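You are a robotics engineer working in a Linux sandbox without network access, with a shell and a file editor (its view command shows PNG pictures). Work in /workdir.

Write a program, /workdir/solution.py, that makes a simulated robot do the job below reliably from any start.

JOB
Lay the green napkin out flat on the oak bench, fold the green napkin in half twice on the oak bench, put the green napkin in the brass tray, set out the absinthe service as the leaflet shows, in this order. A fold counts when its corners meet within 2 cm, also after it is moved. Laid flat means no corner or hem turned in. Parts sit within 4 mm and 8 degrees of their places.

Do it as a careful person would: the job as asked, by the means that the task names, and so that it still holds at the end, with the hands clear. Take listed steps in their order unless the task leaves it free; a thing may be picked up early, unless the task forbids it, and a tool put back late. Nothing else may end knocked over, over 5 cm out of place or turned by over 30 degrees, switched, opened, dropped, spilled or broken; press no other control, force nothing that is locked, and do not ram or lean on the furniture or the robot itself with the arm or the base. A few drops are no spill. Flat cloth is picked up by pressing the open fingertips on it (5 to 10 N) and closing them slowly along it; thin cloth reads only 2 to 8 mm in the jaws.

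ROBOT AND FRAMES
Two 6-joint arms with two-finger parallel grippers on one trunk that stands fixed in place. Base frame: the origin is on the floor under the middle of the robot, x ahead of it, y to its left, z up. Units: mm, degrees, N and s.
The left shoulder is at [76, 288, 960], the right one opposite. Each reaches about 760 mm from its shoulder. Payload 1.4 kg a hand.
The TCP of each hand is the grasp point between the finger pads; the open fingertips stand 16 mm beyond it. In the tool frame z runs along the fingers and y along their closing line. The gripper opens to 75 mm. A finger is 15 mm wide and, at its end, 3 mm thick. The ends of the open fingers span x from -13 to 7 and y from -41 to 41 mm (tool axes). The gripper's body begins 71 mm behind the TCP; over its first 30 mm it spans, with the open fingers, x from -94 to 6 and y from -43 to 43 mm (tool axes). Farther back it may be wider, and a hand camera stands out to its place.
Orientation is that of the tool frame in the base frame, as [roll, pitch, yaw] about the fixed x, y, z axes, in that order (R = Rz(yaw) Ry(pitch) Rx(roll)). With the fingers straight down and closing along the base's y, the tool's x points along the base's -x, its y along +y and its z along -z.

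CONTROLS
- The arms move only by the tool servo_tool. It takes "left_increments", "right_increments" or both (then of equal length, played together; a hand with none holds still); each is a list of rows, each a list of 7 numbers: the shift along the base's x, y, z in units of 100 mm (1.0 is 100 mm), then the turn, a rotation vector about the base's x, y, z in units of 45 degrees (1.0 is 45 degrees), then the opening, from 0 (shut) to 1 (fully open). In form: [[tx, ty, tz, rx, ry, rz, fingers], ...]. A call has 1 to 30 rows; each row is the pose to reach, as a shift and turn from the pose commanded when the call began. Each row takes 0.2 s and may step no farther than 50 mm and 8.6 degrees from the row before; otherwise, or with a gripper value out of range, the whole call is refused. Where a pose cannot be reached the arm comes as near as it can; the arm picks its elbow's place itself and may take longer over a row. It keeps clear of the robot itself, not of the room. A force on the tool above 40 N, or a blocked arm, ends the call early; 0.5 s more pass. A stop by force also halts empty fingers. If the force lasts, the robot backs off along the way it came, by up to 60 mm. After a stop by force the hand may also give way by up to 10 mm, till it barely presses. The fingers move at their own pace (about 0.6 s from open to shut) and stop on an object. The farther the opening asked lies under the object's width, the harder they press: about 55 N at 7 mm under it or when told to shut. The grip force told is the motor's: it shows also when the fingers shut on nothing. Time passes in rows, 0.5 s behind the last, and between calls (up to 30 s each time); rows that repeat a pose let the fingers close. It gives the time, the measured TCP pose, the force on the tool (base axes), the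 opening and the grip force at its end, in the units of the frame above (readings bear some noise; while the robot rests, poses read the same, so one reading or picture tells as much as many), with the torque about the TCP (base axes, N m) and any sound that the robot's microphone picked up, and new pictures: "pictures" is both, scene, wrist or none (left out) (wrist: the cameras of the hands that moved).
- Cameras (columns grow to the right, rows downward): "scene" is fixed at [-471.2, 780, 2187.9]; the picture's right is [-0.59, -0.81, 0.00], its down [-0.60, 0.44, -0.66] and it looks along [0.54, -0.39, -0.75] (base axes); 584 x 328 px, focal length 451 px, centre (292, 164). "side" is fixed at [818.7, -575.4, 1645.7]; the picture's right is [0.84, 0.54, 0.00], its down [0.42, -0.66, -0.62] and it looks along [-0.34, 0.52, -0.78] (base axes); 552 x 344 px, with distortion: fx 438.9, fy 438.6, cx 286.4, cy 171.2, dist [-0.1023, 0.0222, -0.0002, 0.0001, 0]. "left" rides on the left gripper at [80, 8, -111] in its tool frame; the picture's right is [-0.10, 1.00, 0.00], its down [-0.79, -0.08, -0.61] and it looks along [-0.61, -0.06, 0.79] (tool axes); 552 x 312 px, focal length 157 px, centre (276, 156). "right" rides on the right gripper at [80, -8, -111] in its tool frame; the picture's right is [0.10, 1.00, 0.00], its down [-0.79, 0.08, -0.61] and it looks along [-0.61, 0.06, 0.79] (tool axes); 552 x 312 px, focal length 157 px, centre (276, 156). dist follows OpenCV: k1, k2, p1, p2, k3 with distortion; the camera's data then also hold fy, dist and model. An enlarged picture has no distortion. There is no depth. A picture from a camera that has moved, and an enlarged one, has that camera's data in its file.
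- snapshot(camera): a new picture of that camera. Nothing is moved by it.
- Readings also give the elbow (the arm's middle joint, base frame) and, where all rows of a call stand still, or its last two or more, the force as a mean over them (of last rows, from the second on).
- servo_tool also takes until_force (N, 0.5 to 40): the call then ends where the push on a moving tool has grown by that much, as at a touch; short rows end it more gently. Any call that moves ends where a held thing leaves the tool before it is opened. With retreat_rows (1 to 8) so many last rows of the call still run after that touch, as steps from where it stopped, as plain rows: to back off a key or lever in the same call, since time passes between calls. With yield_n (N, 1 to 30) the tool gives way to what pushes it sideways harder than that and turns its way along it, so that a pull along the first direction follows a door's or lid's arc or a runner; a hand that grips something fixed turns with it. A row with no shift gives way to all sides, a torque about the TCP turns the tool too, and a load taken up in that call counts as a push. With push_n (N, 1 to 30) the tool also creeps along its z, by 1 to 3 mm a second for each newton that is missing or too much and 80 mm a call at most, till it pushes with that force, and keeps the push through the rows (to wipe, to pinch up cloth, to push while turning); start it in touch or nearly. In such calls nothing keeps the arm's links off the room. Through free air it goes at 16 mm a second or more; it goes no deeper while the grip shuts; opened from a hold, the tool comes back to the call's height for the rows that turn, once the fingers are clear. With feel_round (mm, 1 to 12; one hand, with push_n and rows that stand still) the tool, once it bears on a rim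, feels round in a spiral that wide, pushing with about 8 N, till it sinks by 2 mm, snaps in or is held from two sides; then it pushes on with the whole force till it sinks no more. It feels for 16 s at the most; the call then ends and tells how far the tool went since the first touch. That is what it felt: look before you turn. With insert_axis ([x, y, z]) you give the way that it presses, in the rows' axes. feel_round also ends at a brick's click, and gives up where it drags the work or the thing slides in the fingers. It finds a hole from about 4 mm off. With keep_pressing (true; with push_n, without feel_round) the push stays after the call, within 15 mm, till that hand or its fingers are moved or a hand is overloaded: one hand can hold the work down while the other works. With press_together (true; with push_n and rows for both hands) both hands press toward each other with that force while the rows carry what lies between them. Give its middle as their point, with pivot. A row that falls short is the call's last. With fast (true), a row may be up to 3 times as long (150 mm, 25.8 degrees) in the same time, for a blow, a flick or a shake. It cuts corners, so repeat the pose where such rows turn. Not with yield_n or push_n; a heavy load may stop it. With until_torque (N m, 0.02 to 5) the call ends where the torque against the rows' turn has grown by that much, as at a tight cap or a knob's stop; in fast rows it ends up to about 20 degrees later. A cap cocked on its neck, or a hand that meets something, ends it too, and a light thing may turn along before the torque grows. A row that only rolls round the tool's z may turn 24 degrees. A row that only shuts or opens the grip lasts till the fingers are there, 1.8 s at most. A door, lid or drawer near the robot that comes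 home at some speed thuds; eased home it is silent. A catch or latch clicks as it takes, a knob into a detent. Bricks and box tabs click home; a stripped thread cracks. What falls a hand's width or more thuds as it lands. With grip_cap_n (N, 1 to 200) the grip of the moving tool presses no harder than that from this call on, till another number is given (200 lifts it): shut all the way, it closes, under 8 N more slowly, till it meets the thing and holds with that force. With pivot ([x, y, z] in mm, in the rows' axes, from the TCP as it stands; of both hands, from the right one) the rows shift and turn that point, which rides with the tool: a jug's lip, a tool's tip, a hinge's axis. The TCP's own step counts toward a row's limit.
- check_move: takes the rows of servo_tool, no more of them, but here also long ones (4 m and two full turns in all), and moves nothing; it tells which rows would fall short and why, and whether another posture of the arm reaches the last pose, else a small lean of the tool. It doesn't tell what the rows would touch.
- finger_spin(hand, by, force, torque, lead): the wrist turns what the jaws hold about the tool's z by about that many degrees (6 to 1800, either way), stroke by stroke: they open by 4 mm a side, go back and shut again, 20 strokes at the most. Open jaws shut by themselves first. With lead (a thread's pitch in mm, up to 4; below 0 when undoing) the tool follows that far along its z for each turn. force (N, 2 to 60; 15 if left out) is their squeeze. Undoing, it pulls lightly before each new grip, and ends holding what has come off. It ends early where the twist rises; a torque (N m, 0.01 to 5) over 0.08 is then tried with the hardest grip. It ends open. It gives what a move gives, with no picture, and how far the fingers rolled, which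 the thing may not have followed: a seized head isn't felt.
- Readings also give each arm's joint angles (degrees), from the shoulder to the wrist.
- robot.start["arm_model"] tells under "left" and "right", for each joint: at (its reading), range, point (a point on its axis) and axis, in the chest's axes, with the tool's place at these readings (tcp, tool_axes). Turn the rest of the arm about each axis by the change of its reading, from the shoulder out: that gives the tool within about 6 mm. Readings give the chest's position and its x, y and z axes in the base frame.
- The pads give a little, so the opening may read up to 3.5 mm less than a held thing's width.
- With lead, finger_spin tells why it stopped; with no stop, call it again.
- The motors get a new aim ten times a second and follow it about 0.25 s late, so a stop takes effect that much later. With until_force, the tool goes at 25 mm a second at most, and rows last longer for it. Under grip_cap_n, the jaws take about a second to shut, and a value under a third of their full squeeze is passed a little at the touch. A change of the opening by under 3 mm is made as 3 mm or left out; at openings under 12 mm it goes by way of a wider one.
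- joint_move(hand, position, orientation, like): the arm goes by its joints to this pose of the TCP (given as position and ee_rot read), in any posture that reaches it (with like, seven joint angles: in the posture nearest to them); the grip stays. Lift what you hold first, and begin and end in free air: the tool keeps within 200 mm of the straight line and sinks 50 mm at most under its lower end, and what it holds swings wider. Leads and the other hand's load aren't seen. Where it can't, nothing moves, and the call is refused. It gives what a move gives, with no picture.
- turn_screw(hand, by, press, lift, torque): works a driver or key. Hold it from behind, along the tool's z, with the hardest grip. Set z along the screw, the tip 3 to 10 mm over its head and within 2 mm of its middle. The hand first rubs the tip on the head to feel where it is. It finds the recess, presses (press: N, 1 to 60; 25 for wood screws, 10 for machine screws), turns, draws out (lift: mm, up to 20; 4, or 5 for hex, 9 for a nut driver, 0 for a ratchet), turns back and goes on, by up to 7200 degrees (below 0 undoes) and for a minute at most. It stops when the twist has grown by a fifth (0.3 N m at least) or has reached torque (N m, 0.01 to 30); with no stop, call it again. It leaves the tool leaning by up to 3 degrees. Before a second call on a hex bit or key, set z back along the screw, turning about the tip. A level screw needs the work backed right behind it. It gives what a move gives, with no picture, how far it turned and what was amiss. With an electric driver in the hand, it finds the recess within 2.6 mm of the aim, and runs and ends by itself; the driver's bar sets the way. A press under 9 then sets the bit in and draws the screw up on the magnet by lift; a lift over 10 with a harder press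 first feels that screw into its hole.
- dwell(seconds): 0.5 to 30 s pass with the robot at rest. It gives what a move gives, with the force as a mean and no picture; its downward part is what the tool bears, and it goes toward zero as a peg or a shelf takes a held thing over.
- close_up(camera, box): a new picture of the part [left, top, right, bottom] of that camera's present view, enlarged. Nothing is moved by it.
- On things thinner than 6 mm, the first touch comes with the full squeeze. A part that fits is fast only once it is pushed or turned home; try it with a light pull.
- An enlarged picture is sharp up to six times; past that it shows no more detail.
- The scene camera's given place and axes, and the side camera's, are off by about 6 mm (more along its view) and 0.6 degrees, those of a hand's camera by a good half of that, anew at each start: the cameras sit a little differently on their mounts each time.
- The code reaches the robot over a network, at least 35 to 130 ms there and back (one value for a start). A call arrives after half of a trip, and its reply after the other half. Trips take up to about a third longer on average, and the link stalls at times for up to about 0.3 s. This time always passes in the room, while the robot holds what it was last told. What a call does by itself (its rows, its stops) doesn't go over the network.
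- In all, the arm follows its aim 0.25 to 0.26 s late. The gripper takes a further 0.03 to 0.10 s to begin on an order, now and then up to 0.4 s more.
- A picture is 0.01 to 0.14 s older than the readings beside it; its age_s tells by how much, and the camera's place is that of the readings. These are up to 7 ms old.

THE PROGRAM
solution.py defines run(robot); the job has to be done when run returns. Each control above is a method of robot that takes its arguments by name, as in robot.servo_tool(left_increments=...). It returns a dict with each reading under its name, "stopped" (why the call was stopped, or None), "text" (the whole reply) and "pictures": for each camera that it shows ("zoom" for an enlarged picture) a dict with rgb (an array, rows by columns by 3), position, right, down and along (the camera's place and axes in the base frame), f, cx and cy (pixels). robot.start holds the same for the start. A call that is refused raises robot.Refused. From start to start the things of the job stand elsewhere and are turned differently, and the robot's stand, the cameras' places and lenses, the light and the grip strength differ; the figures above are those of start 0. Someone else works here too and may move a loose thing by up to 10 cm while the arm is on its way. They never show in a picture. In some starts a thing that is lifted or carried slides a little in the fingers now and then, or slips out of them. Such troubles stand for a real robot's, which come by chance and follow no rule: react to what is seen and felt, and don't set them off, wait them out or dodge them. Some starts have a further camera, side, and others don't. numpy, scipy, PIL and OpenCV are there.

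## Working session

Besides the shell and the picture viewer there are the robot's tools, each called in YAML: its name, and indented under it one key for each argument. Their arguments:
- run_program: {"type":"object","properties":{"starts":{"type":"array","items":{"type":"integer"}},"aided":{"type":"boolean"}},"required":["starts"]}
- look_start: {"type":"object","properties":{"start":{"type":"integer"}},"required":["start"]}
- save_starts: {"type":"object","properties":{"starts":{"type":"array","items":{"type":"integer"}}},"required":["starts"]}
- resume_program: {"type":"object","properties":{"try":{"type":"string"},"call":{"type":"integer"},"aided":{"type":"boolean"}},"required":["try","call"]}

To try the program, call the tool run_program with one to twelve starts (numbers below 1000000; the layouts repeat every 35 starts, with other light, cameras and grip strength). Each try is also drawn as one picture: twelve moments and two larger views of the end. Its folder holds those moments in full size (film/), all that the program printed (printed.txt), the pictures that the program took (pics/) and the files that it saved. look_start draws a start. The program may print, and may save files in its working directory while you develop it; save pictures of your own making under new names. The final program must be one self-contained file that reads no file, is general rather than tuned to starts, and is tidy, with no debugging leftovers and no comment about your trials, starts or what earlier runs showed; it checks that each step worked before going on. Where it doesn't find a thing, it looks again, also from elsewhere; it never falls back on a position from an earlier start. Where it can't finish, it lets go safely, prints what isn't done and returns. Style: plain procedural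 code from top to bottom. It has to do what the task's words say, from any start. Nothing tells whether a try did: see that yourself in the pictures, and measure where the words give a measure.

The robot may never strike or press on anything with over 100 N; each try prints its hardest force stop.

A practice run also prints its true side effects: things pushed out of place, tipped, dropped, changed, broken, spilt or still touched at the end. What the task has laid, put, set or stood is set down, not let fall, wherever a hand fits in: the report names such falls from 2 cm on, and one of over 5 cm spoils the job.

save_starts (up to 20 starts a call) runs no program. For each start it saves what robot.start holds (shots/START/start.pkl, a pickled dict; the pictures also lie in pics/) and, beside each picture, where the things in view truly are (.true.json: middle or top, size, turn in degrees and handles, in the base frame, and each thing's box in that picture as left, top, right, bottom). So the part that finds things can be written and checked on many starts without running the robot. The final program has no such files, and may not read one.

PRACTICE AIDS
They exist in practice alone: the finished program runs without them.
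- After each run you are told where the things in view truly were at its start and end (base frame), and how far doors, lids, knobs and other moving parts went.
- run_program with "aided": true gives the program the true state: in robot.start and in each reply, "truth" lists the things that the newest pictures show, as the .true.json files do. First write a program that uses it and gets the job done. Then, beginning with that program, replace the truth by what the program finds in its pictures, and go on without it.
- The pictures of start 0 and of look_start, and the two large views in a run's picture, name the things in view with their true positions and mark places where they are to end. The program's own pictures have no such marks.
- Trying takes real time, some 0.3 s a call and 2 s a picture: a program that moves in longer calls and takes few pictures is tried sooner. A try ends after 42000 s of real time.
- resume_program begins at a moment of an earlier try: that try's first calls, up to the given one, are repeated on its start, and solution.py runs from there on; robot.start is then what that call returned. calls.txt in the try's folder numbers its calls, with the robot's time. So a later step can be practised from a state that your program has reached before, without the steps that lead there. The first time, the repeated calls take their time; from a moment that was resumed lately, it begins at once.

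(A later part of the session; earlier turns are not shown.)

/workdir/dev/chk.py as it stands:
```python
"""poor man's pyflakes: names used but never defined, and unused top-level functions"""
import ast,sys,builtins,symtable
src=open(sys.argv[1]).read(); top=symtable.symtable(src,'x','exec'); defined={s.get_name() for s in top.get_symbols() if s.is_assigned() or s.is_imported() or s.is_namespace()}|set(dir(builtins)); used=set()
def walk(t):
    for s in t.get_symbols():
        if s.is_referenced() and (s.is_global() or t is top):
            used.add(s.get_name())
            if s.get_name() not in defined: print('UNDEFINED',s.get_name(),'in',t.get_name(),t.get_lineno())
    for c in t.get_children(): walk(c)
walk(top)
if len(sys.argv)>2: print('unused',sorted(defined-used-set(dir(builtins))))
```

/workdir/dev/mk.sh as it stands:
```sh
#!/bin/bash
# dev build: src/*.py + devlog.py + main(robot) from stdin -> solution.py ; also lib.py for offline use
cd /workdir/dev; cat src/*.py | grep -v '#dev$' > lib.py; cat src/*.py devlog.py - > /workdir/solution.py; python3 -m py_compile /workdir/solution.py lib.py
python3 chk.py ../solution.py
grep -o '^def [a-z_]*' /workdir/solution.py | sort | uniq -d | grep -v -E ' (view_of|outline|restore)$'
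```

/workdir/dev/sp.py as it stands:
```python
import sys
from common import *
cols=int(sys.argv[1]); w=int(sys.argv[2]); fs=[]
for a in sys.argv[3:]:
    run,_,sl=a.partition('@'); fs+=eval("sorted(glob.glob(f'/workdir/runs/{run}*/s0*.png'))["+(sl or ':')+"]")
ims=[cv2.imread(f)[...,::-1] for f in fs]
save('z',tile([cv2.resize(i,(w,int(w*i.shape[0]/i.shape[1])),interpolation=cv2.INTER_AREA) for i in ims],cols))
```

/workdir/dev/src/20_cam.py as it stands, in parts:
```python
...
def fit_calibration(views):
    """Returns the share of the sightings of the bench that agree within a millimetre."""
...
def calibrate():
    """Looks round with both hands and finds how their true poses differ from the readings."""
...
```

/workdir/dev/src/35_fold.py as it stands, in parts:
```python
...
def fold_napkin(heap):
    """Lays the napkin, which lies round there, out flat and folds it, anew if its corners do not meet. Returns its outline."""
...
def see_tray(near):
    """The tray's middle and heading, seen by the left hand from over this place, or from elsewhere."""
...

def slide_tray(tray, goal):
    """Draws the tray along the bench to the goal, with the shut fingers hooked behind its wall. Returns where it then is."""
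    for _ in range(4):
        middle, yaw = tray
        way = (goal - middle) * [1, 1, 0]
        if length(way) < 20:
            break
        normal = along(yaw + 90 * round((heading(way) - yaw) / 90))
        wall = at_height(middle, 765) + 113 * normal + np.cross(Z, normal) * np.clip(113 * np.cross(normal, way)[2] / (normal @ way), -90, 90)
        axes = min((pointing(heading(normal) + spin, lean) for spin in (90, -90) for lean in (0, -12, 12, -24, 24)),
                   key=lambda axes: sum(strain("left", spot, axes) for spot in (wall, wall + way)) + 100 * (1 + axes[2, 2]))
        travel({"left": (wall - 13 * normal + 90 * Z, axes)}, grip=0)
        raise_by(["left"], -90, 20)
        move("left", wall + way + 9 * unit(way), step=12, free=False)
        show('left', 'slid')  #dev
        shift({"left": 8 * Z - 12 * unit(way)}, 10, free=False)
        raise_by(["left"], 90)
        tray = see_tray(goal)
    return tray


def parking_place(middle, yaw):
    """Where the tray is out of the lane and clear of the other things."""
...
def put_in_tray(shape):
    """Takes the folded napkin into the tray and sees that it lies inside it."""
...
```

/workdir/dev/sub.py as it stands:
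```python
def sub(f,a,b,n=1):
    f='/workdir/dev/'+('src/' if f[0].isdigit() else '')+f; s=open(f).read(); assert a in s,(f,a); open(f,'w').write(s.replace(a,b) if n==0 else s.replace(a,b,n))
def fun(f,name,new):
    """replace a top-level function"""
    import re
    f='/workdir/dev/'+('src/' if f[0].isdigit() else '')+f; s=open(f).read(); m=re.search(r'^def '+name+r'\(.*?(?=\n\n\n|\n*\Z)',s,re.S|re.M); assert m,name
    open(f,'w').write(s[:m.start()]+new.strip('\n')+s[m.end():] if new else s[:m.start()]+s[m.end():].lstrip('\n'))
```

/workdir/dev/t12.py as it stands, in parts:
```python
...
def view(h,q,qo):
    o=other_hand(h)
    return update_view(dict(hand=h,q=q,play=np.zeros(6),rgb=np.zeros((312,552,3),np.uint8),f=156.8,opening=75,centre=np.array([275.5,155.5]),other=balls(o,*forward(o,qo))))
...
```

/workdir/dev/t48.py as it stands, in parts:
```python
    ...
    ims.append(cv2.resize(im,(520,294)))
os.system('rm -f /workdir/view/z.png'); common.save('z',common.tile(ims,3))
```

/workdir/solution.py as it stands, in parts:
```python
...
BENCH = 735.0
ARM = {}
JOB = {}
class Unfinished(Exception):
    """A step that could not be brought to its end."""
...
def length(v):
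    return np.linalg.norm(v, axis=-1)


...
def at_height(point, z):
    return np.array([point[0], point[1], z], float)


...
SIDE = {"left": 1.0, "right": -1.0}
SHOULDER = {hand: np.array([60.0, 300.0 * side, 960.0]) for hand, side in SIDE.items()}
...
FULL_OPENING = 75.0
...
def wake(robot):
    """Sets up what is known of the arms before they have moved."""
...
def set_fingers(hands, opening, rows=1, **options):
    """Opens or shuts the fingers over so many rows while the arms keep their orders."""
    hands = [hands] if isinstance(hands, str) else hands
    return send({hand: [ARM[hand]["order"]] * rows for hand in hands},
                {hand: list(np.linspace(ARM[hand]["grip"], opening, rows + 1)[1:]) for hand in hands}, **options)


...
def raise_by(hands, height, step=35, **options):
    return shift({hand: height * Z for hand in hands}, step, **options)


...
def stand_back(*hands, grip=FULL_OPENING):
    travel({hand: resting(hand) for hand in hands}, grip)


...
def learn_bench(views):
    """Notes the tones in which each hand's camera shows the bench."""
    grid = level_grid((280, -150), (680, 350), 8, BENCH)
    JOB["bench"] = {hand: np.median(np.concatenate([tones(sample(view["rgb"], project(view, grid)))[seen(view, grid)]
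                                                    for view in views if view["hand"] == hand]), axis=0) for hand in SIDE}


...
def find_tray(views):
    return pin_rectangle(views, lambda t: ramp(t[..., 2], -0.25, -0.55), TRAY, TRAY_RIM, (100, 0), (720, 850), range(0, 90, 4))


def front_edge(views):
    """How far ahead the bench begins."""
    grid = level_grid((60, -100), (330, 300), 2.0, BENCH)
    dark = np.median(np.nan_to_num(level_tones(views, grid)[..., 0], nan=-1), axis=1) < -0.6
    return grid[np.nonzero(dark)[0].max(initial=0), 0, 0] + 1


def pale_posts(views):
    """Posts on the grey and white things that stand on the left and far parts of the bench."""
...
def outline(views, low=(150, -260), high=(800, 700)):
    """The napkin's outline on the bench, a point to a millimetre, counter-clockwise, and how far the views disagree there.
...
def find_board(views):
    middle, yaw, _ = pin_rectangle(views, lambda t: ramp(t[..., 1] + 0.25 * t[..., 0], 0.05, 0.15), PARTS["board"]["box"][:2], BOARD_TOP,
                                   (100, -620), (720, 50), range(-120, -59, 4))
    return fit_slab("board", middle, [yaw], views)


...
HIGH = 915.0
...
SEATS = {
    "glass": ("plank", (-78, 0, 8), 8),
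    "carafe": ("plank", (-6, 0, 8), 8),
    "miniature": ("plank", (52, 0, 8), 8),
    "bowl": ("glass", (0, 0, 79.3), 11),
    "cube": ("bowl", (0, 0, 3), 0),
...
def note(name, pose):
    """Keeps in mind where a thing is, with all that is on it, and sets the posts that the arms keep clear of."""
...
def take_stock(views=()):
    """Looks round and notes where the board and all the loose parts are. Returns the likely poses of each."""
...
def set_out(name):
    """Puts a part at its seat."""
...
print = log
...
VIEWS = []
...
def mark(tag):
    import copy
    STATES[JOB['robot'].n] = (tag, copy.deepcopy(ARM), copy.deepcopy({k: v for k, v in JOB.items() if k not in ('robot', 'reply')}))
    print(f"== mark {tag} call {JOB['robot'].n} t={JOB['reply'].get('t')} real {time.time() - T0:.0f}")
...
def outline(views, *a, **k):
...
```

```bash
cd /workdir/dev; cat src/45_find_parts.py | sed -n 1,95p; sed -n '/^def park/,$p' src/50_parts.py
```

```text
# ---------------------------------------------------------------- keeping track of the parts

HIGH = 915.0

# For each part, in the leaflet's order: what it goes on, where its foot is then, and how deep it sinks in.
SEATS = {
    "glass": ("plank", (-78, 0, 8), 8),
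    "carafe": ("plank", (-6, 0, 8), 8),
    "miniature": ("plank", (52, 0, 8), 8),
    "bowl": ("glass", (0, 0, 79.3), 11),
    "cube": ("bowl", (0, 0, 3), 0),
    "stopper": ("carafe", (0, 0, 98.7), 13),
    "stirrer": ("socket", (0, 0, 2), 27),
}


def within(pose, place):
    """The pose of a thing that stands at this place of another."""
    return pose[0] + pose[1] @ place, pose[1]


def hold_of(name, pose):
    return within(pose, PARTS[name]["hold"] * Z)[0]


def seat_of(name):
    base, place, _ = SEATS[name]
    return within(JOB["things"][base], place)[0], JOB["things"]["plank"][1]


def box_round(points, margin):
    return np.stack(np.meshgrid(*np.transpose([np.min(points, 0) - margin, np.max(points, 0) + margin])), -1).reshape(-1, 3)


def note(name, pose):
    """Keeps in mind where a thing is, with all that is on it, and sets the posts that the arms keep clear of."""
    things = JOB["things"]
    things[name] = pose
    for fixture, (owner, place) in FIXTURES.items():
        if owner == name:
            note(fixture, within(pose, place))
    for part in JOB["seated"]:
        if SEATS[part][0] == name:
            note(part, seat_of(part))
    JOB["posts"] = list(JOB["others"])
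    for name in things.keys() & {*SEATS, "plank", "socket"}:
        (radius, height), (foot, axes) = extent(name), things[name]
        ends = foot + np.array([-75 * X, 75 * X] if name == "plank" else [0 * Z, height * Z]) @ axes.T
        JOB["posts"] += [(x, y, min(radius, 40) + 11, skin(name, things[name])[:, 2].max())
                         for x, y, _ in np.linspace(*ends, 1 + round(length((ends[1] - ends[0])[:2]) / 45))]


def behind(view, poses):
    """The view with these parts counted as standing in front."""
    covers = list(view["other"])
    for name, (foot, axes) in poses.items():
        radii, heights = np.transpose(PARTS[name].get("profile", [(11, 0), (11, 16)]))
        covers += [(*(foot + height * axes[:, 2]), 0.9 * np.interp(height, heights, radii)) for height in np.arange(radii[0], heights[-1], 6)]
    return {**{key: value for key, value in view.items() if key != "clear"}, "other": covers}


def refit_plank(views, reach):
    pose, parts = JOB["things"]["plank"], {name: JOB["things"][name] for name in JOB["seated"]}
    if parts:
        return fit_part("plank", pose, [behind(view, parts) for view in views], [X, Y], [Z], reach)
    return refit("plank", pose, views, reach, 0.4, False)


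def look_round():
    """Pictures of the whole board from six places over it."""
    middle, views = JOB["things"]["board"][0], []
    for ahead, left, yaw in ((-70, 150, 20), (50, 170, 60), (10, -30, 95), (50, -110, 0), (-80, -110, -20), (-10, 90, -60)):
        place = at_height(middle + (ahead, left, 0), 965)
        travel({"right": (place, reaching("right", place, yaw))}, FULL_OPENING)
        views.append(look("right"))
    return views


def take_stock(views=()):
    """Looks round and notes where the board and all the loose parts are. Returns the likely poses of each."""
    views = [*views, *look_round()]
    note("board", refit("board", JOB["things"]["board"], views, 3, 1.2, False)[0])
    middle = JOB["things"]["board"][0]
    found = {name: search(name, views, np.array([JOB["front"], middle[1] - 190, BENCH + 5]), middle + (280, 340, 140))
             for name in SEATS if name not in JOB["seated"]}
    (foot, axes), score = find_plank(views)
    found["plank"] = [((at_height(foot, JOB["things"]["plank"][0][2]) if JOB["seated"] else foot, axes), score)]
    for name, options in found.items():
        if options:
            note(name, options[0][0])
    log('stock', *[f"{n[:4]} {off(n, o[0][0])} {[round(float(s), 2) for _, s in o]}" for n, o in found.items() if o])  #dev
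    return {name: [pose for pose, _ in options] for name, options in found.items()}


def room_for(points, apart=()):
def park(name):
    """Takes a part to a free place on the board, upright if it can be. Tells whether it got there."""
    goal, cost, hold, way = plan_parking(name)
    log('== park', name, round(min(cost, 999)), *([goal[0].round(), round(tilt_of(goal)), desc('right', *hold), desc('right', *way[1])] if hold else []))  #dev
    if cost > 300:
        raise Unfinished(f"there is no way to take the {name}")
    if pick_up(name, hold) and convey(name, *way, step=28) and set_part_down(name, goal):
        return True
    open_and_rise()
    return False


def take_to_seat(name):
    """Takes a part to its seat, or back if it won't go in, or first to a place from where it can. Tells whether it went in."""
    start = JOB["things"][name]
    cost, hold, way = plan_move(name, seat_of(name), SEATS[name][2] + 36)
    log('== plan', name, round(min(cost, 999)), *([desc('right', *hold), desc('right', *way[1]), round(way[1][0][2])] if hold else []))  #dev
    if cost > 300 or name != "stirrer" and start[0][2] < PLANK_TOP + 40 and (cost > 150 or tilt_of(start) > 30):
        park(name)
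        return False
    if pick_up(name, hold) and convey(name, *way, step=28) and insert(name):
        return True
    if not (convey(name, *way[::-1], step=28) and set_part_down(name, start)):
        open_and_rise()
    return False


def set_out(name):
    """Puts a part at its seat."""
    for attempt in range(7):
        if attempt or not JOB["seated"]:
            locate("plank")
        locate(name)
        foot, axes = squared(name, JOB["things"][name])
        near = length(foot - seat_of(name)[0]) < 12
        note(name, (at_height(foot, seat_of(name)[0][2]) if near and name == "cube" else foot, axes))
        if near and is_seated(name) or take_to_seat(name) and is_seated(name):
            JOB["seated"].append(name)
            note(name, seat_of(name))
            return
    raise Unfinished(f"the {name} did not go into its seat")


def clear_bench():
    """Puts the parts that lie beside the board, where the napkin is to be spread, on the board."""
    foot, axes = JOB["things"]["board"]
    for name in SEATS:
        for _ in range(4):
            if name in JOB["things"] and name not in ("glass", "carafe") and ((skin(name, JOB["things"][name]) - foot) @ axes)[:, 0].min() > -130:
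                break
            locate(name)
            note(name, squared(name, JOB["things"][name]))
            if ((skin(name, JOB["things"][name]) - foot) @ axes)[:, 0].min() > -140:
                break
            park(name)
```

```bash
cd /workdir/dev; grep -n '^def ' src/20_cam.py src/40_see_parts.py src/50_parts.py; sed -n '/^def calibrate/,$p' src/20_cam.py; sed -n '/^def look/,/^def [a-k]/p' src/20_cam.py | head -40; cat t_dry.py; df -h /workdir | tail -1
```

```text
src/20_cam.py:3:def camera_axes(picture):
src/20_cam.py:7:def camera_pose(hand, q, mount_error):
src/20_cam.py:13:def view_of(hand, picture):
src/20_cam.py:20:def look(hand, points=None):
src/20_cam.py:33:def project(view, points):
src/20_cam.py:38:def rays(view, pixels):
src/20_cam.py:43:def on_level(view, pixels, z):
src/20_cam.py:49:def sample(image, pixels, outside=0):
src/20_cam.py:57:def hidden(view):
src/20_cam.py:85:def level_grid(low, high, cell, z):
src/20_cam.py:91:def seen(view, points):
src/20_cam.py:100:def blur(image, sigma, weight=None):
src/20_cam.py:109:def grain(view, grid):
src/20_cam.py:118:def match_features(views, grid):
src/20_cam.py:145:def pose_equations(views, points, sightings, noise, relief):
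src/20_cam.py:178:def fit_arms(views, points, sight, noise, relief):
src/20_cam.py:200:def match_patches(views, points, cell, size=17):
src/20_cam.py:226:def fit_calibration(views):
src/20_cam.py:247:def update_view(view):
src/20_cam.py:255:def calibrate():
src/40_see_parts.py:42:def extent(name):
src/40_see_parts.py:48:def tilt_of(pose):
src/40_see_parts.py:52:def depth_in(part, points):
src/40_see_parts.py:62:def skin(name, pose):
src/40_see_parts.py:74:def contour(part, eye):
src/40_see_parts.py:97:def edge_field(view, sigma):
src/40_see_parts.py:113:def changed(name, pose, changes):
src/40_see_parts.py:119:def edge_scorer(name, pose, views, margin):
src/40_see_parts.py:138:def fit_part(name, pose, views, shifts, spins, reach=4.0, finest=0.4, stay=0.0):
src/40_see_parts.py:160:def refit(name, pose, views, reach=4.0, finest=0.4, tilting=True):
src/40_see_parts.py:167:def tint_scores(name, points, views):
src/40_see_parts.py:183:def first_guesses(name, spot, views):
src/40_see_parts.py:202:def search(name, views, low, high, count=3, guesses=()):
src/40_see_parts.py:217:def fit_slab(name, middle, yaws, views):
src/40_see_parts.py:222:def find_board(views):
src/40_see_parts.py:228:def find_plank(views):
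src/50_parts.py:13:def gape(name):
src/50_parts.py:20:def room_for_hand(pose, opening, apart):
src/50_parts.py:29:def ways_to_hold(name, pose, lean, opening, top):
src/50_parts.py:45:def over(place, z):
src/50_parts.py:50:def refusal(pose, opening):
src/50_parts.py:63:def way_across(name, start, end, rise):
src/50_parts.py:78:def plan_move(name, goal, rise):
src/50_parts.py:99:def free_places(name):
src/50_parts.py:112:def squared(name, pose):
src/50_parts.py:125:def plan_parking(name):
src/50_parts.py:140:def grips(name):
src/50_parts.py:144:def convey(name, *stops, **options):
src/50_parts.py:153:def open_and_rise():
src/50_parts.py:161:def pick_up(name, hold):
src/50_parts.py:186:def held_pose():
src/50_parts.py:192:def presenting(name, goal, up):
src/50_parts.py:201:def see_held(name, goal, up):
src/50_parts.py:225:def see_base(name):
src/50_parts.py:239:def hover(name, goal, up):
src/50_parts.py:251:def release(name):
src/50_parts.py:258:def set_part_down(name, goal):
src/50_parts.py:266:def press_home(name, goal):
src/50_parts.py:279:def insert(name):
src/50_parts.py:300:def is_seated(name):
src/50_parts.py:315:def park(name):
src/50_parts.py:327:def take_to_seat(name):
src/50_parts.py:342:def set_out(name):
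src/50_parts.py:358:def clear_bench():
def calibrate():
    """Looks round with both hands and finds how their true poses differ from the readings."""
    views = []
    for right, left in zip(CALIBRATION_POSES, np.roll(CALIBRATION_POSES, -6, axis=0)):
        swing({"right": forward("right", right), "left": forward("left", left)}, grip=FULL_OPENING)
        views += [look(hand) for hand in SIDE]
    fit = fit_calibration(views)
    for hand in SIDE:
        ARM[hand]["aim"] = tool(hand)
    return views, fit


def look(hand, points=None):
    """A picture from a hand, enlarged to just show these points if some are given."""
    robot = JOB["robot"]
    if points is None:
        return view_of(hand, robot.snapshot(camera=hand)["pictures"][hand])
    f, size = ARM[hand]["lens"]
    place, axes = camera_pose(hand, true_joints(hand), ARM[hand]["mount_error"])
    pixels = project(dict(place=place, axes=axes, f=f, centre=size / 2), points)
    half = np.clip(np.ptp(pixels, axis=0) / 2, size / 12, size / 2)
    middle = np.clip((pixels.min(0) + pixels.max(0)) / 2, half, size - half)
    return view_of(hand, robot.close_up(camera=hand, box=[*(middle - half).tolist(), *(middle + half).tolist()])["pictures"]["zoom"])


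def project(view, points):
    local = (np.asarray(points, float) - view["place"]) @ view["axes"]
    return view["centre"] + view["f"] * local[..., :2] / np.maximum(local[..., 2:], 1.0)


def rays(view, pixels):
    flat = (np.asarray(pixels, float) - view["centre"]) / view["f"]
    return unit(np.concatenate([flat, np.ones_like(flat[..., :1])], -1)) @ view["axes"].T


def on_level(view, pixels, z):
    """Where the rays of these pixels meet the level z."""
    ray = rays(view, pixels)
    return view["place"] + ray * (z - view["place"][2]) / np.minimum(ray[..., 2:], -1e-3)


def sample(image, pixels, outside=0):
    """The image's values at pixel places, of any shape."""
    flat = np.clip(pixels, -10, 4000).reshape(-1, 2).astype(np.float32)
    padded = np.concatenate([flat, np.zeros((-len(flat) % 512, 2), np.float32)]).reshape(-1, 512, 2)
    values = cv2.remap(image, padded, None, cv2.INTER_LINEAR, borderValue=(outside,) * 4)
    return values.reshape(-1, *image.shape[2:])[:len(flat)].reshape(*pixels.shape[:-1], *image.shape[2:])


def hidden(view):
import sys, fake, numpy as np
S = fake.load()
def poly(c):
    c = np.array([[*p, 736.] for p in c]); P = np.concatenate([np.linspace(a, b, int(np.linalg.norm(b - a)), endpoint=False) for a, b in zip(c, np.roll(c, -1, 0))]); return P, np.zeros(len(P))
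for n in map(int, sys.argv[1:]):
    print('=== layout', n); r = S.Logged(fake.Robot(S, n)); S.wake(r); J = S.JOB; T = r.truth
    J['front'] = T['oak bench']['top'][0] - 400 if 'top' in T['oak bench'] else T['oak bench']['centre'][0] - 400
    J['posts'] = [(x, y, a + 8, z) for x, y, a, z in S.truth_posts()]; J['lane'] = lane = max(T['absinthe board']['centre'][1] + 373, T['walnut serving plank']['centre'][1] + 355)
    c1 = np.array(T['green napkin']['own_corners'][1]); heap = poly(c1[:2] + np.array([[60 * np.sin(a), 115 - 115 * np.cos(a)] for a in np.arange(0, 6.2, .5)]))
    sq = lambda x0, x1, dy: poly([(x0, lane - 180 + dy), (x1, lane - 180 + dy), (x1, lane + 180 + dy), (x0, lane + 180 + dy)])
    shapes = [heap, heap, sq(235, 570, -25), sq(240, 590, -10), poly([(245,lane-185),(615,lane-185),(615,lane+185),(400,lane+160),(245,lane+185)]), poly([(245,lane-185),(615,lane-185),(595,lane+20),(615,lane+185),(245,lane+185)]), sq(280, 620, 10), sq(260, 620, 0), sq(245, 615, 0), sq(245, 615, 0), sq(245, 615, 0)]; r._r.limit = -12
    S.find_napkin = lambda m, h: (S.survey(m, h), shapes.pop(0))[1]; S.outline = lambda *a, **k: None
    cs = [(c1, 90, 10), ((390, 60, 736), 90, 10), (c1 + (0, 20, 0), 100, 3), ((300, lane - 60, 736), 10, 3)]
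    def tc(h, m, half, way, fits):
        S.inspect(h, S.square_round(m, half)); p, i, f = cs.pop(0); p = np.array(p, float); assert fits(p), p; return dict(tip=p, inward=i, fault=f)
    S.stretch = lambda x, z, a, most=0: (S.carry([S.pair(x, z, a + 105 * (z > 1100) + 10, 70)]), a + 105 * (z > 1100))[1]
    S.trailing_corner = tc; S.stand_back('left', 'right')
    S.spread_napkin(S.find_napkin(heap[0].mean(0), 160)); print()
    S.tuck_in(np.array([[330,540,736],[505,470,736],[430,305,736],[260,370,736.]]), np.array([413,453,757.]), 0.5)
    S.hem_distances = lambda h, s, a: (171, 163, 16); S.outline = lambda *a, **k: sq(330, 505, 0); S.find_napkin = lambda *a: None; S.fold_twice(sq(245, 615, 0))
/dev/vda        252G  4.1G   78G   6% /
```

```bash
cd /workdir/dev; cat > src/60_run.py <<'EOF'


# ---------------------------------------------------------------- the job

def get_bearings():
    """Calibrates the arms and notes where the things on the bench are."""
    views = calibrate()
    learn_bench(views)
    for v, w in zip(views, VIEWS): w['play'] = v['play']  #dev
    heap, own = outline(views, high=(800, 500)), [view for view in views if view["hand"] == "right"]
    JOB.update(front=front_edge(views), others=pale_posts(views), things={}, seated=[], tray=find_tray(views)[:2],
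               heap=heap[0].mean(0) if heap else at_height(SHOULDER["left"] + 350 * X, BENCH))
    note("board", find_board(own)[0])
    stand_back("left")
    take_stock(own)


def make_room():
    """Chooses the lane in which the napkin is handled and slides the tray out of it."""
    JOB["lane"] = max(JOB["things"]["board"][0][1] + 373, JOB["things"]["plank"][0][1] + 355)
    stand_back(*SIDE)
    JOB["home"] = JOB["tray"] = see_tray(JOB["tray"][0])
    slide_tray(parking_place(*JOB["home"]))


def stow_napkin():
    make_room()
    mark('parked')  #dev
    put_in_tray(fold_napkin(JOB["heap"]))


def return_tray():
    if "home" in JOB:
        JOB["tray"] = see_tray(JOB["tray"][0])
        slide_tray(JOB["home"][0])


def set_out_service():
    for name in SEATS:
        set_out(name)


def withdraw():
    """Lowers whatever is still held till it is borne, lets go of it and takes the hands out of the way."""
    for hand, arm in ARM.items():
        if arm["opening"] > 0.5 and JOB["reply"][hand + "_gripper_force"] > 6:
            raise_by([hand], min(-1, BENCH + 30 - arm["aim"][0][2]), 10, free=False, until_force=12)
            set_fingers(hand, min(FULL_OPENING, arm["opening"] + 20))
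        raise_by([hand], max(1, HIGH - arm["aim"][0][2]), grip_cap_n=200)
    stand_back(*SIDE)


def attempt(step, what):
    """Takes a step of the job and says so if it fails. Tells whether it is done."""
    try:
        step()
        return True
    except (Unfinished, JOB["robot"].Refused) as trouble:
        print(f"Not done: {what} ({trouble}).")
        return False


def run(robot):
    wake(robot)
    if not attempt(get_bearings, "the whole job"):
        return
    for step, what in ((clear_bench, "clearing the bench"), (stow_napkin, "spreading, folding and putting away the napkin"),
                       (return_tray, "sliding the tray back"), (set_out_service, "setting out the service")):
        attempt(step, what)
        attempt(withdraw, "taking the hands out of the way")
EOF
python3 - <<'EOF'
from sub import *
sub('20_cam.py', "    fit = fit_calibration(views)\n", "    fit_calibration(views)\n")
sub('20_cam.py', "    return views, fit\n", "    return views\n")
sub('35_fold.py', '''def slide_tray(tray, goal):
    """Draws the tray along the bench to the goal, with the shut fingers hooked behind its wall. Returns where it then is."""
    for _ in range(4):
        middle, yaw = tray
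        way = (goal - middle) * [1, 1, 0]
        if length(way) < 20:
            break
''', '''def slide_tray(goal):
    """Draws the tray along the bench to the goal, with the shut fingers hooked behind its wall."""
    for margin in (20, 20, 25, 30, 40, None):
        middle, yaw = JOB["tray"]
        way = (goal - middle) * [1, 1, 0]
        if length(way) < (margin or 45):
            return
        if not margin:
            raise Unfinished("the tray does not slide")
''')
sub('35_fold.py', '''        tray = see_tray(goal)
    return tray
''', '''        JOB["tray"] = see_tray(goal)
''')
EOF
sed -n '/^def fit_calibration/,/^def update_view/p' src/20_cam.py
cat > fin.sh <<'EOF'
#!/bin/bash
# final build
cd /workdir/dev; cat src/*.py | grep -v '#dev$' | python3 -c "
import sys,re
t=sys.stdin.read()
t=re.sub(r'\n+(# -{20})', r'\n\n\n\1', t); t=re.sub(r'\n{4,}', '\n\n\n', t)
sys.stdout.write(t.strip()+'\n')" > /workdir/solution.py; python3 -m py_compile /workdir/solution.py; python3 chk.py ../solution.py; wc /workdir/solution.py
EOF
chmod +x fin.sh; ./fin.sh; sed -i 's/(view_of|outline|restore)/(view_of|outline|restore|run)/' mk.sh
cd /workdir/runs; for r in 087_* 088_*; do echo "== $r"; grep -E '^(before|pinched|strip|quarter|tray) #' $r/dev.txt | cut -c1-120 | head -0; grep -o 'FLAT.*' $r/printed.txt | cut -c1-260; done
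```

```text
def fit_calibration(views):
    """Returns the share of the sightings of the bench that agree within a millimetre."""
    grid = level_grid((130, -520), (950, 760), 2.0, BENCH)
    for noises in ([30, 20, 12, 8, 5, 3, 3], [5, 3, 2]):
        pairs = match_features(views, grid)
        pairs = pairs[::1 + len(pairs) // 3000]
        if len(pairs) < 40:
            return 0
        points, shots = (pairs[:, 2:5] + pairs[:, 5:]) / 2, pairs[:, :2].T.ravel().astype(int)
        pixels = np.array([project(views[k], point) for k, point in zip(shots, np.r_[pairs[:, 2:5], pairs[:, 5:]])])
        for noise in noises:
            seen_at = np.zeros((len(shots), 3))
            for k, view in enumerate(views):
                seen_at[shots == k] = on_level(view, pixels[shots == k], BENCH)
            fit_arms(views, points, (np.tile(np.arange(len(pairs)), 2), shots, seen_at, np.tile(np.eye(2), (len(shots), 1, 1))), noise, 20)
    points = grid[::15, ::15].reshape(-1, 3).copy()
    for cell in (4, 4, 3, 3, 2, 2, 2, 1.5, 1.5, 1.5):
        misses = fit_arms(views, points, match_patches(views, points, cell), cell / 3, cell / 2)
    return (misses < 1).mean()


def update_view(view):
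  2460  16601 125741 /workdir/solution.py
== 087_start245
FLAT; ruck [9, 0]; strip [ 13 375   2 372]; fold 23/22; box [186 198] 13; heap 1 0.31 heap 1 0.18 heap 1 0.18 heap 1 0.21 line 1822, in cloth
== 087_start246
FLAT; ruck [4, 8]; strip [  2 376   5 376]; fold 18/17; box [184 195] 7; tow 17/16; box [187 193] 13; home 17/16
== 087_start248
== 087_start250
FLAT; ruck [4, 1]; strip [ 12 367   5 375]; fold 24/23; box [192 185] 8; tow 20/20; box [184 191] 18; home 20/20
== 087_start251
FLAT; ruck [0, 4]; strip [ 11 374  10 373]; fold 14/14; box [199 189] 9; heap 1 0.54 heap 1 0.42 heap 1 0.43 heap 1 0.44 line 1822, in cloth
== 087_start253
FLAT; ruck [4, -4]; strip [  1 378   4 376]; fold 5/4; box [187 187] 6; tow 5/4; box [186 188] 16; home 5/4
== 087_start257
== 087_start261
FLAT; ruck [0, -2]; strip [ 11 362  20 369]; fold 25/24; box [192 186] 9; tow 17/16; box [185 196] 16; home 17/16
== 087_start263
FLAT; ruck [-2, 6]; strip [  6 378   3 376]; fold 7/7; box [182 185] 5; tow 7/5; box [186 190] 17; home 7/5
== 087_start265
FLAT; ruck [12, -4]; strip [ 36 377   6 374]; fold 30/30; box [188 202] 11; heap 1 0.17 heap 1 0.18 heap 1 0.14 heap 1 0.16 line 1822, in cloth
== 087_start274
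== 087_start275
FLAT; ruck [4, -1]; strip [ 11 374   3 371]; fold 16/16; box [190 189] 8; tow 17/17; box [193 195] 16; home 17/17
== 088_start280
FLAT; set [0, 2] ruck [4, -4]; strip [ 13 373  31 373]; tip [ 1 15]; fold 44/44; box [195 196] 17; tow 44/44; box [197 190] 24; home 44/44
== 088_start281
== 088_start282
== 088_start285
== 088_start286
FLAT; set [-2, 0] ruck [-1, 6]; strip [  1 376   3 375]; tip [6 6]; fold 8/8; box [189 188] 6; tow 7/6; box [190 194] 11; tow 7/6; box [188 185] 4; home 7/6
== 088_start287
FLAT; set [10, -6] set [7, 5] set [2, -3] ruck [0, -2]; strip [ 15 376   4 376]; tip [2 0]; fold 22/22; box [180 191] 11; tow 20/19; box [192 183] 15; home 19/19
== 088_start289
== 088_start292
FLAT; set [1, 0] ruck [4, 3]; strip [ 27 378   6 358]; tip [4 1]; fold 13/13; box [186 196] 11; tow 17/10; box [191 196] 21; home 28/10
== 088_start293
FLAT; set [3, -6] set [0] ruck [6, 6]; strip [  3 375   3 376]; tip [5 5]; fold 20/20; box [198 190] 13; tow 18/18; box [196 197] 13; home 18/18
== 088_start303
FLAT; set [1, -5] ruck [4, 6]; strip [  8 377   5 375]; tip [ 0 -2]; fold 17/17; box [198 187] 13; tow 14/14; box [190 191] 12; home 14/14
== 088_start305
FLAT; set [2, -3] ruck [1, 0]; strip [  2 374   4 371]; tip [4 3]; fold 8/8; box [190 189] 8; tow 7/7; box [188 194] 17; home 6/6
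== 088_start308
FLAT; set [6, 0] set [0] ruck [7, -1]; strip [  7 377  12 373]; tip [ 3 -5]; fold 28/28; box [202 189] 16; tow 26/26; box [193 191] 17; home 26/26
```

```bash
cd /workdir/runs; ls 087_*/v*.png 088_*/v*.png | head -30; for r in 087_* 088_*; do if grep -q '^quarter' $r/dev.txt; then echo "== $r"; grep -E '^(before|strip|quarter) #|^rolled #' $r/dev.txt | cut -c1-100; fi; done | sed 's/\[\[/ /;s/\], \[/ | /g;s/, / /g;s/\]\]/ ;/' | tail -42
```

```text
087_start245/v0094.png
087_start245/v0095.png
087_start245/v0096.png
087_start245/v0097.png
087_start246/v0066.png
087_start246/v0067.png
087_start246/v0068.png
087_start246/v0069.png
087_start250/v0067.png
087_start250/v0068.png
087_start250/v0069.png
087_start250/v0070.png
087_start251/v0060.png
087_start251/v0061.png
087_start251/v0062.png
087_start251/v0063.png
087_start253/v0098.png
087_start253/v0099.png
087_start253/v0100.png
087_start253/v0101.png
087_start261/v0058.png
087_start261/v0059.png
087_start261/v0060.png
087_start261/v0061.png
087_start263/v0066.png
087_start263/v0067.png
087_start263/v0068.png
087_start263/v0069.png
087_start265/v0060.png
087_start265/v0061.png
rolled #265 t=638.6 left p=[ 321.4 -116.9  767.2] miss=[ 0.3 -1.4  0.2] r=0.8 F=[-0.3 2.4 1.1] ope
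quarter #269  505 -114 743 | 507 -103 736 | 508 -101 736 | 502 -116 736 ; 0.26 754.0
== 088_start280
before #223  261 302 736 | 244 -67 743 | 614 -71 740 | 629 294 737 ; 0.98 745.0
strip #244  501 301 736 | 476 -72 736 | 504 -59 739 | 502 314 737 ; 0.49 763.0
rolled #255 t=604.2 left p=[321.5 -30.5 765.7] miss=[ 0.8  2.2 -1.3] r=0.3 F=[0.6 -1.6 -2.3] open=
quarter #259  501 -37 737 | 475 -73 736 | 504 -59 738 | 499 -45 737 ; 0.27 765.0
== 088_start286
before #232  248 292 736 | 248 -83 736 | 625 -83 738 | 623 293 736 ; 1.0 740.0
strip #253  491 315 739 | 505 -61 737 | 508 -61 739 | 492 314 740 ; 0.49 761.0
rolled #264 t=598.2 left p=[321.9 -51.6 765.7] miss=[-0.6  1.3 -1.3] r=0.6 F=[1.2 -1.4 -0.7] open=
quarter #268  506 -56 738 | 504 -61 736 | 507 -61 737 | 507 -54 738 ; 0.26 749.0
== 088_start287
before #375  255 332 736 | 232 -38 736 | 606 -50 736 | 626 318 739 ; 0.97 743.0
strip #410  491 353 737 | 493 -23 736 | 494 -27 736 | 506 349 740 ; 0.49 764.0
rolled #422 t=1005.2 left p=[314.7   4.7 767.5] miss=[-0.4  2.3  0.5] r=0.4 F=[1.5 -1.9 -0.8] open
quarter #426  473 -35 737 | 492 -24 736 | 492 -27 737 | 483 -35 736 ; 0.26 751.0
== 088_start292
before #415  258 303 736 | 238 -69 736 | 608 -80 736 | 614 276 756 ; 0.97 756.0
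strip #436  485 313 740 | 489 -65 736 | 491 -59 738 | 470 298 757 ; 0.49 762.0
rolled #447 t=1078.1 left p=[321.2 -45.6 766. ] miss=[ 0.6  2.1 -1. ] r=0.8 F=[0.8 -0.5 -0.7] open
quarter #451  478 -78 740 | 468 -83 736 | 469 -78 737 | 479 -76 736 ; 0.26 751.0
== 088_start293
before #240  244 204 736 | 239 -171 736 | 615 -179 736 | 622 196 736 ; 1.0 739.0
strip #267  499 222 736 | 504 -153 736 | 506 -156 737 | 502 220 736 ; 0.5 759.0
rolled #279 t=658.3 left p=[ 325.8 -138.6  766.8] miss=[ 2.1  3.4 -0.2] r=0.7 F=[0.4 -1.0 -0.6] op
quarter #283  503 -153 738 | 488 -164 736 | 489 -167 737 | 500 -154 738 ; 0.27 751.0
== 088_start303
before #243  243 304 737 | 251 -68 736 | 627 -69 740 | 610 302 740 ; 0.97 750.0
strip #264  491 323 736 | 497 -54 736 | 498 -58 740 | 493 317 741 ; 0.49 759.0
rolled #275 t=656.6 left p=[319.6 -49.4 767.2] miss=[4.6 2.  0.2] r=0.8 F=[1.4 -1.7 -0.6] open=1.9
quarter #279  486 -81 737 | 485 -64 736 | 487 -69 737 | 484 -79 736 ; 0.26 751.0
== 088_start305
before #226  267 247 736 | 270 -125 737 | 645 -122 736 | 643 254 736 ; 1.0 742.0
strip #247  501 265 738 | 512 -109 736 | 516 -107 736 | 503 264 739 ; 0.5 760.0
rolled #259 t=615.2 left p=[ 321.8 -103.2  763.5] miss=[-1.7  2.  -3.5] r=0.7 F=[2.0 -2.4 -0.6] op
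quarter #263  511 -115 737 | 510 -110 736 | 512 -109 736 | 509 -116 736 ; 0.25 752.0
== 088_start308
before #200  252 293 740 | 245 -80 736 | 620 -63 736 | 618 302 736 ; 0.96 742.0
strip #227  496 315 736 | 505 -62 736 | 510 -51 737 | 497 322 738 ; 0.49 761.0
rolled #239 t=550.4 left p=[322.5 -55.7 768.8] miss=[ 1.7 -0.2  1.8] r=0.6 F=[-0.2 2.8 1.0] open=1
quarter #243  507 -70 743 | 503 -62 736 | 508 -51 737 | 503 -79 736 ; 0.27 753.0
```

```bash
cd /workdir/dev; cat > lv.py <<'EOF'
import glob, cv2, numpy as np, sys
ims=[]
for f in sorted(glob.glob('/workdir/runs/088_*/v*.png'))[:8]:
    im=cv2.imread(f); im=(255*(im/255.)**.6).astype(np.uint8); cv2.putText(im,f.split('/')[-2][-3:],(3,20),0,.7,(0,255,255),2); ims.append(cv2.resize(im,(480,int(480*im.shape[0]/im.shape[1])))); print(im.shape)
h=max(i.shape[0] for i in ims); ims=[np.pad(i,((0,h-i.shape[0]),(0,0),(0,0))) for i in ims]
cv2.imwrite('/workdir/view/z.png', np.vstack([np.hstack(ims[:4]),np.hstack(ims[4:8])]))
EOF
python3 lv.py
```

```text
(312, 552, 3)
(312, 552, 3)
(312, 552, 3)
(312, 552, 3)
(312, 552, 3)
(312, 552, 3)
(312, 552, 3)
(312, 552, 3)
```

View /workdir/view/z.png

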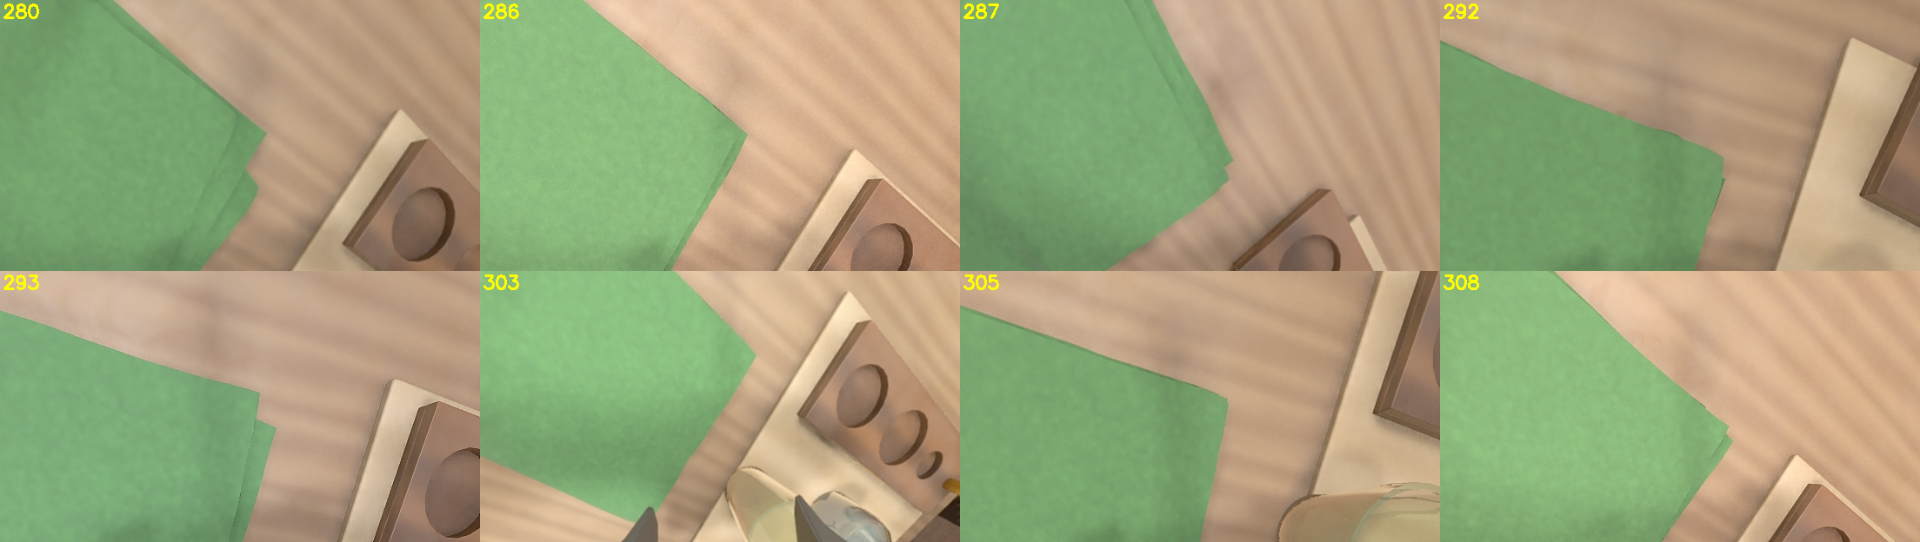

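```bash
cd /workdir/runs; for r in 086_* 087_* 088_*; do echo "${r:9}: $(cat $r/printed.txt | tr '\n' ' ' | sed 's/FLAT.*/FLAT/' | cut -c1-130)"; done; cd ../dev; python3 sp.py 6 320 088_start281 088_start282 088_start285 088_start289
```

```text
210: heap 1 0.82 s 0.92 s 0.98 FLAT
211: heap 1 0.86 s 0.94 s 0.95 pair -1.0 0.91 s 1.0 FLAT
212: heap 1 0.84 s 0.93 s 1.0 pair 1.0 0.89 s 0.98 s 0.98 FLAT
217: heap 1 0.8 pair -1.0 0.82 pair 1.0 0.72 cloth     JOB['shape'] = spread_napkin(JOB['heap'], 160); mark('flat'); say('FLAT
219: heap 1 0.95 solution.py:1690: RuntimeWarning: invalid value encountered in arccos   def desc(h, p, R): return f"{h} lean {np.degre
223: heap 1 0.9 s 0.94 s 1.0 pair -1.0 0.96 s 0.93 s 1.0 pair 1.0 0.81 cloth     JOB['shape'] = spread_napkin(JOB['heap'], 160); mark('
224: heap 1 0.9 s 0.91 s 0.99 pair -1.0 0.85 s 0.96 s 0.98 FLAT
229: heap 1 0.86 s 0.96 FLAT
233: heap 1 0.8 pair -1.0 0.8 pair 1.0 0.81 cloth     JOB['shape'] = spread_napkin(JOB['heap'], 160); mark('flat'); say('FLAT
235: heap 1 0.51 heap 1 0.7 pair -1.0 0.83 s 0.91 s 0.88 cloth     JOB['shape'] = spread_napkin(JOB['heap'], 160); mark('flat'); say('F
238: heap 1 0.66 pair 1.0 0.92 s 0.97 s 0.94 pair -1.0 0.96 s 0.97 FLAT
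241: heap 1 0.16 heap 1 0.73 pair -1.0 0.85 s 0.98 s 0.97 FLAT
245: heap 1 0.52 heap 1 0.57 heap 1 0.93 s 0.98 FLAT
246: heap 1 0.89 s 0.96 s 0.96 FLAT
248: lane blocked 
250: heap 1 0.81 s 0.77 s 0.97 FLAT
251: heap 1 0.97 s 0.97 FLAT
253: heap 1 0.88 s 0.88 s 0.92 s 0.95 s 0.94 pair -1.0 0.98 s 1.0 FLAT
257: heap 1 0.96 s 0.93 s 0.97 s 0.97 s 0.97 pair -1.0 0.98 s 0.95 s 0.97 s 0.97 s 0.97 pair 1.0 0.85 s 0.94 s 0.95 s 0.97 s 0.97 pair 
261: heap 1 0.85 s 0.97 FLAT
263: heap 1 0.83 s 0.98 s 0.97 FLAT
265: heap 1 0.93 s 0.97 FLAT
274: lane blocked 
275: heap 1 0.92 s 0.87 s 0.99 FLAT
280: heap 1 0.91 s 0.98 FLAT
281: heap 1 0.24 heap 1 0.52 line 1842, in cloth     shape = fold_napkin(JOB['heap'])   File "solution.py", line 1541, in fold_napkin  
282: heap 1 0.82 s 0.79 s 0.87 s 0.92 pair 1.0 0.84 s 0.91 s 0.87 s 0.95 s 0.95 line 1842, in cloth     shape = fold_napkin(JOB['heap']
285: heap 1 0.26 heap 1 0.75 s 0.83 s 0.83 line 1842, in cloth     shape = fold_napkin(JOB['heap'])   File "solution.py", line 1541, in
286: heap 1 0.88 s 0.94 s 1.0 FLAT
287: heap 1 0.72 s 0.78 s 0.78 pair 1.0 0.96 s 0.92 s 0.97 FLAT
289: heap 1 0.23 heap 1 0.19 line 1842, in cloth     shape = fold_napkin(JOB['heap'])   File "solution.py", line 1541, in fold_napkin  
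292: heap 1 0.9 s 0.86 s 0.9 s 0.95 s 0.96 pair 1.0 0.95 s 0.92 s 0.97 FLAT
293: heap 1 0.81 s 0.91 s 1.0 FLAT
303: heap 1 0.81 s 0.94 s 0.97 FLAT
305: heap 1 0.95 s 0.96 s 1.0 FLAT
308: heap 1 0.92 s 0.96 FLAT
```

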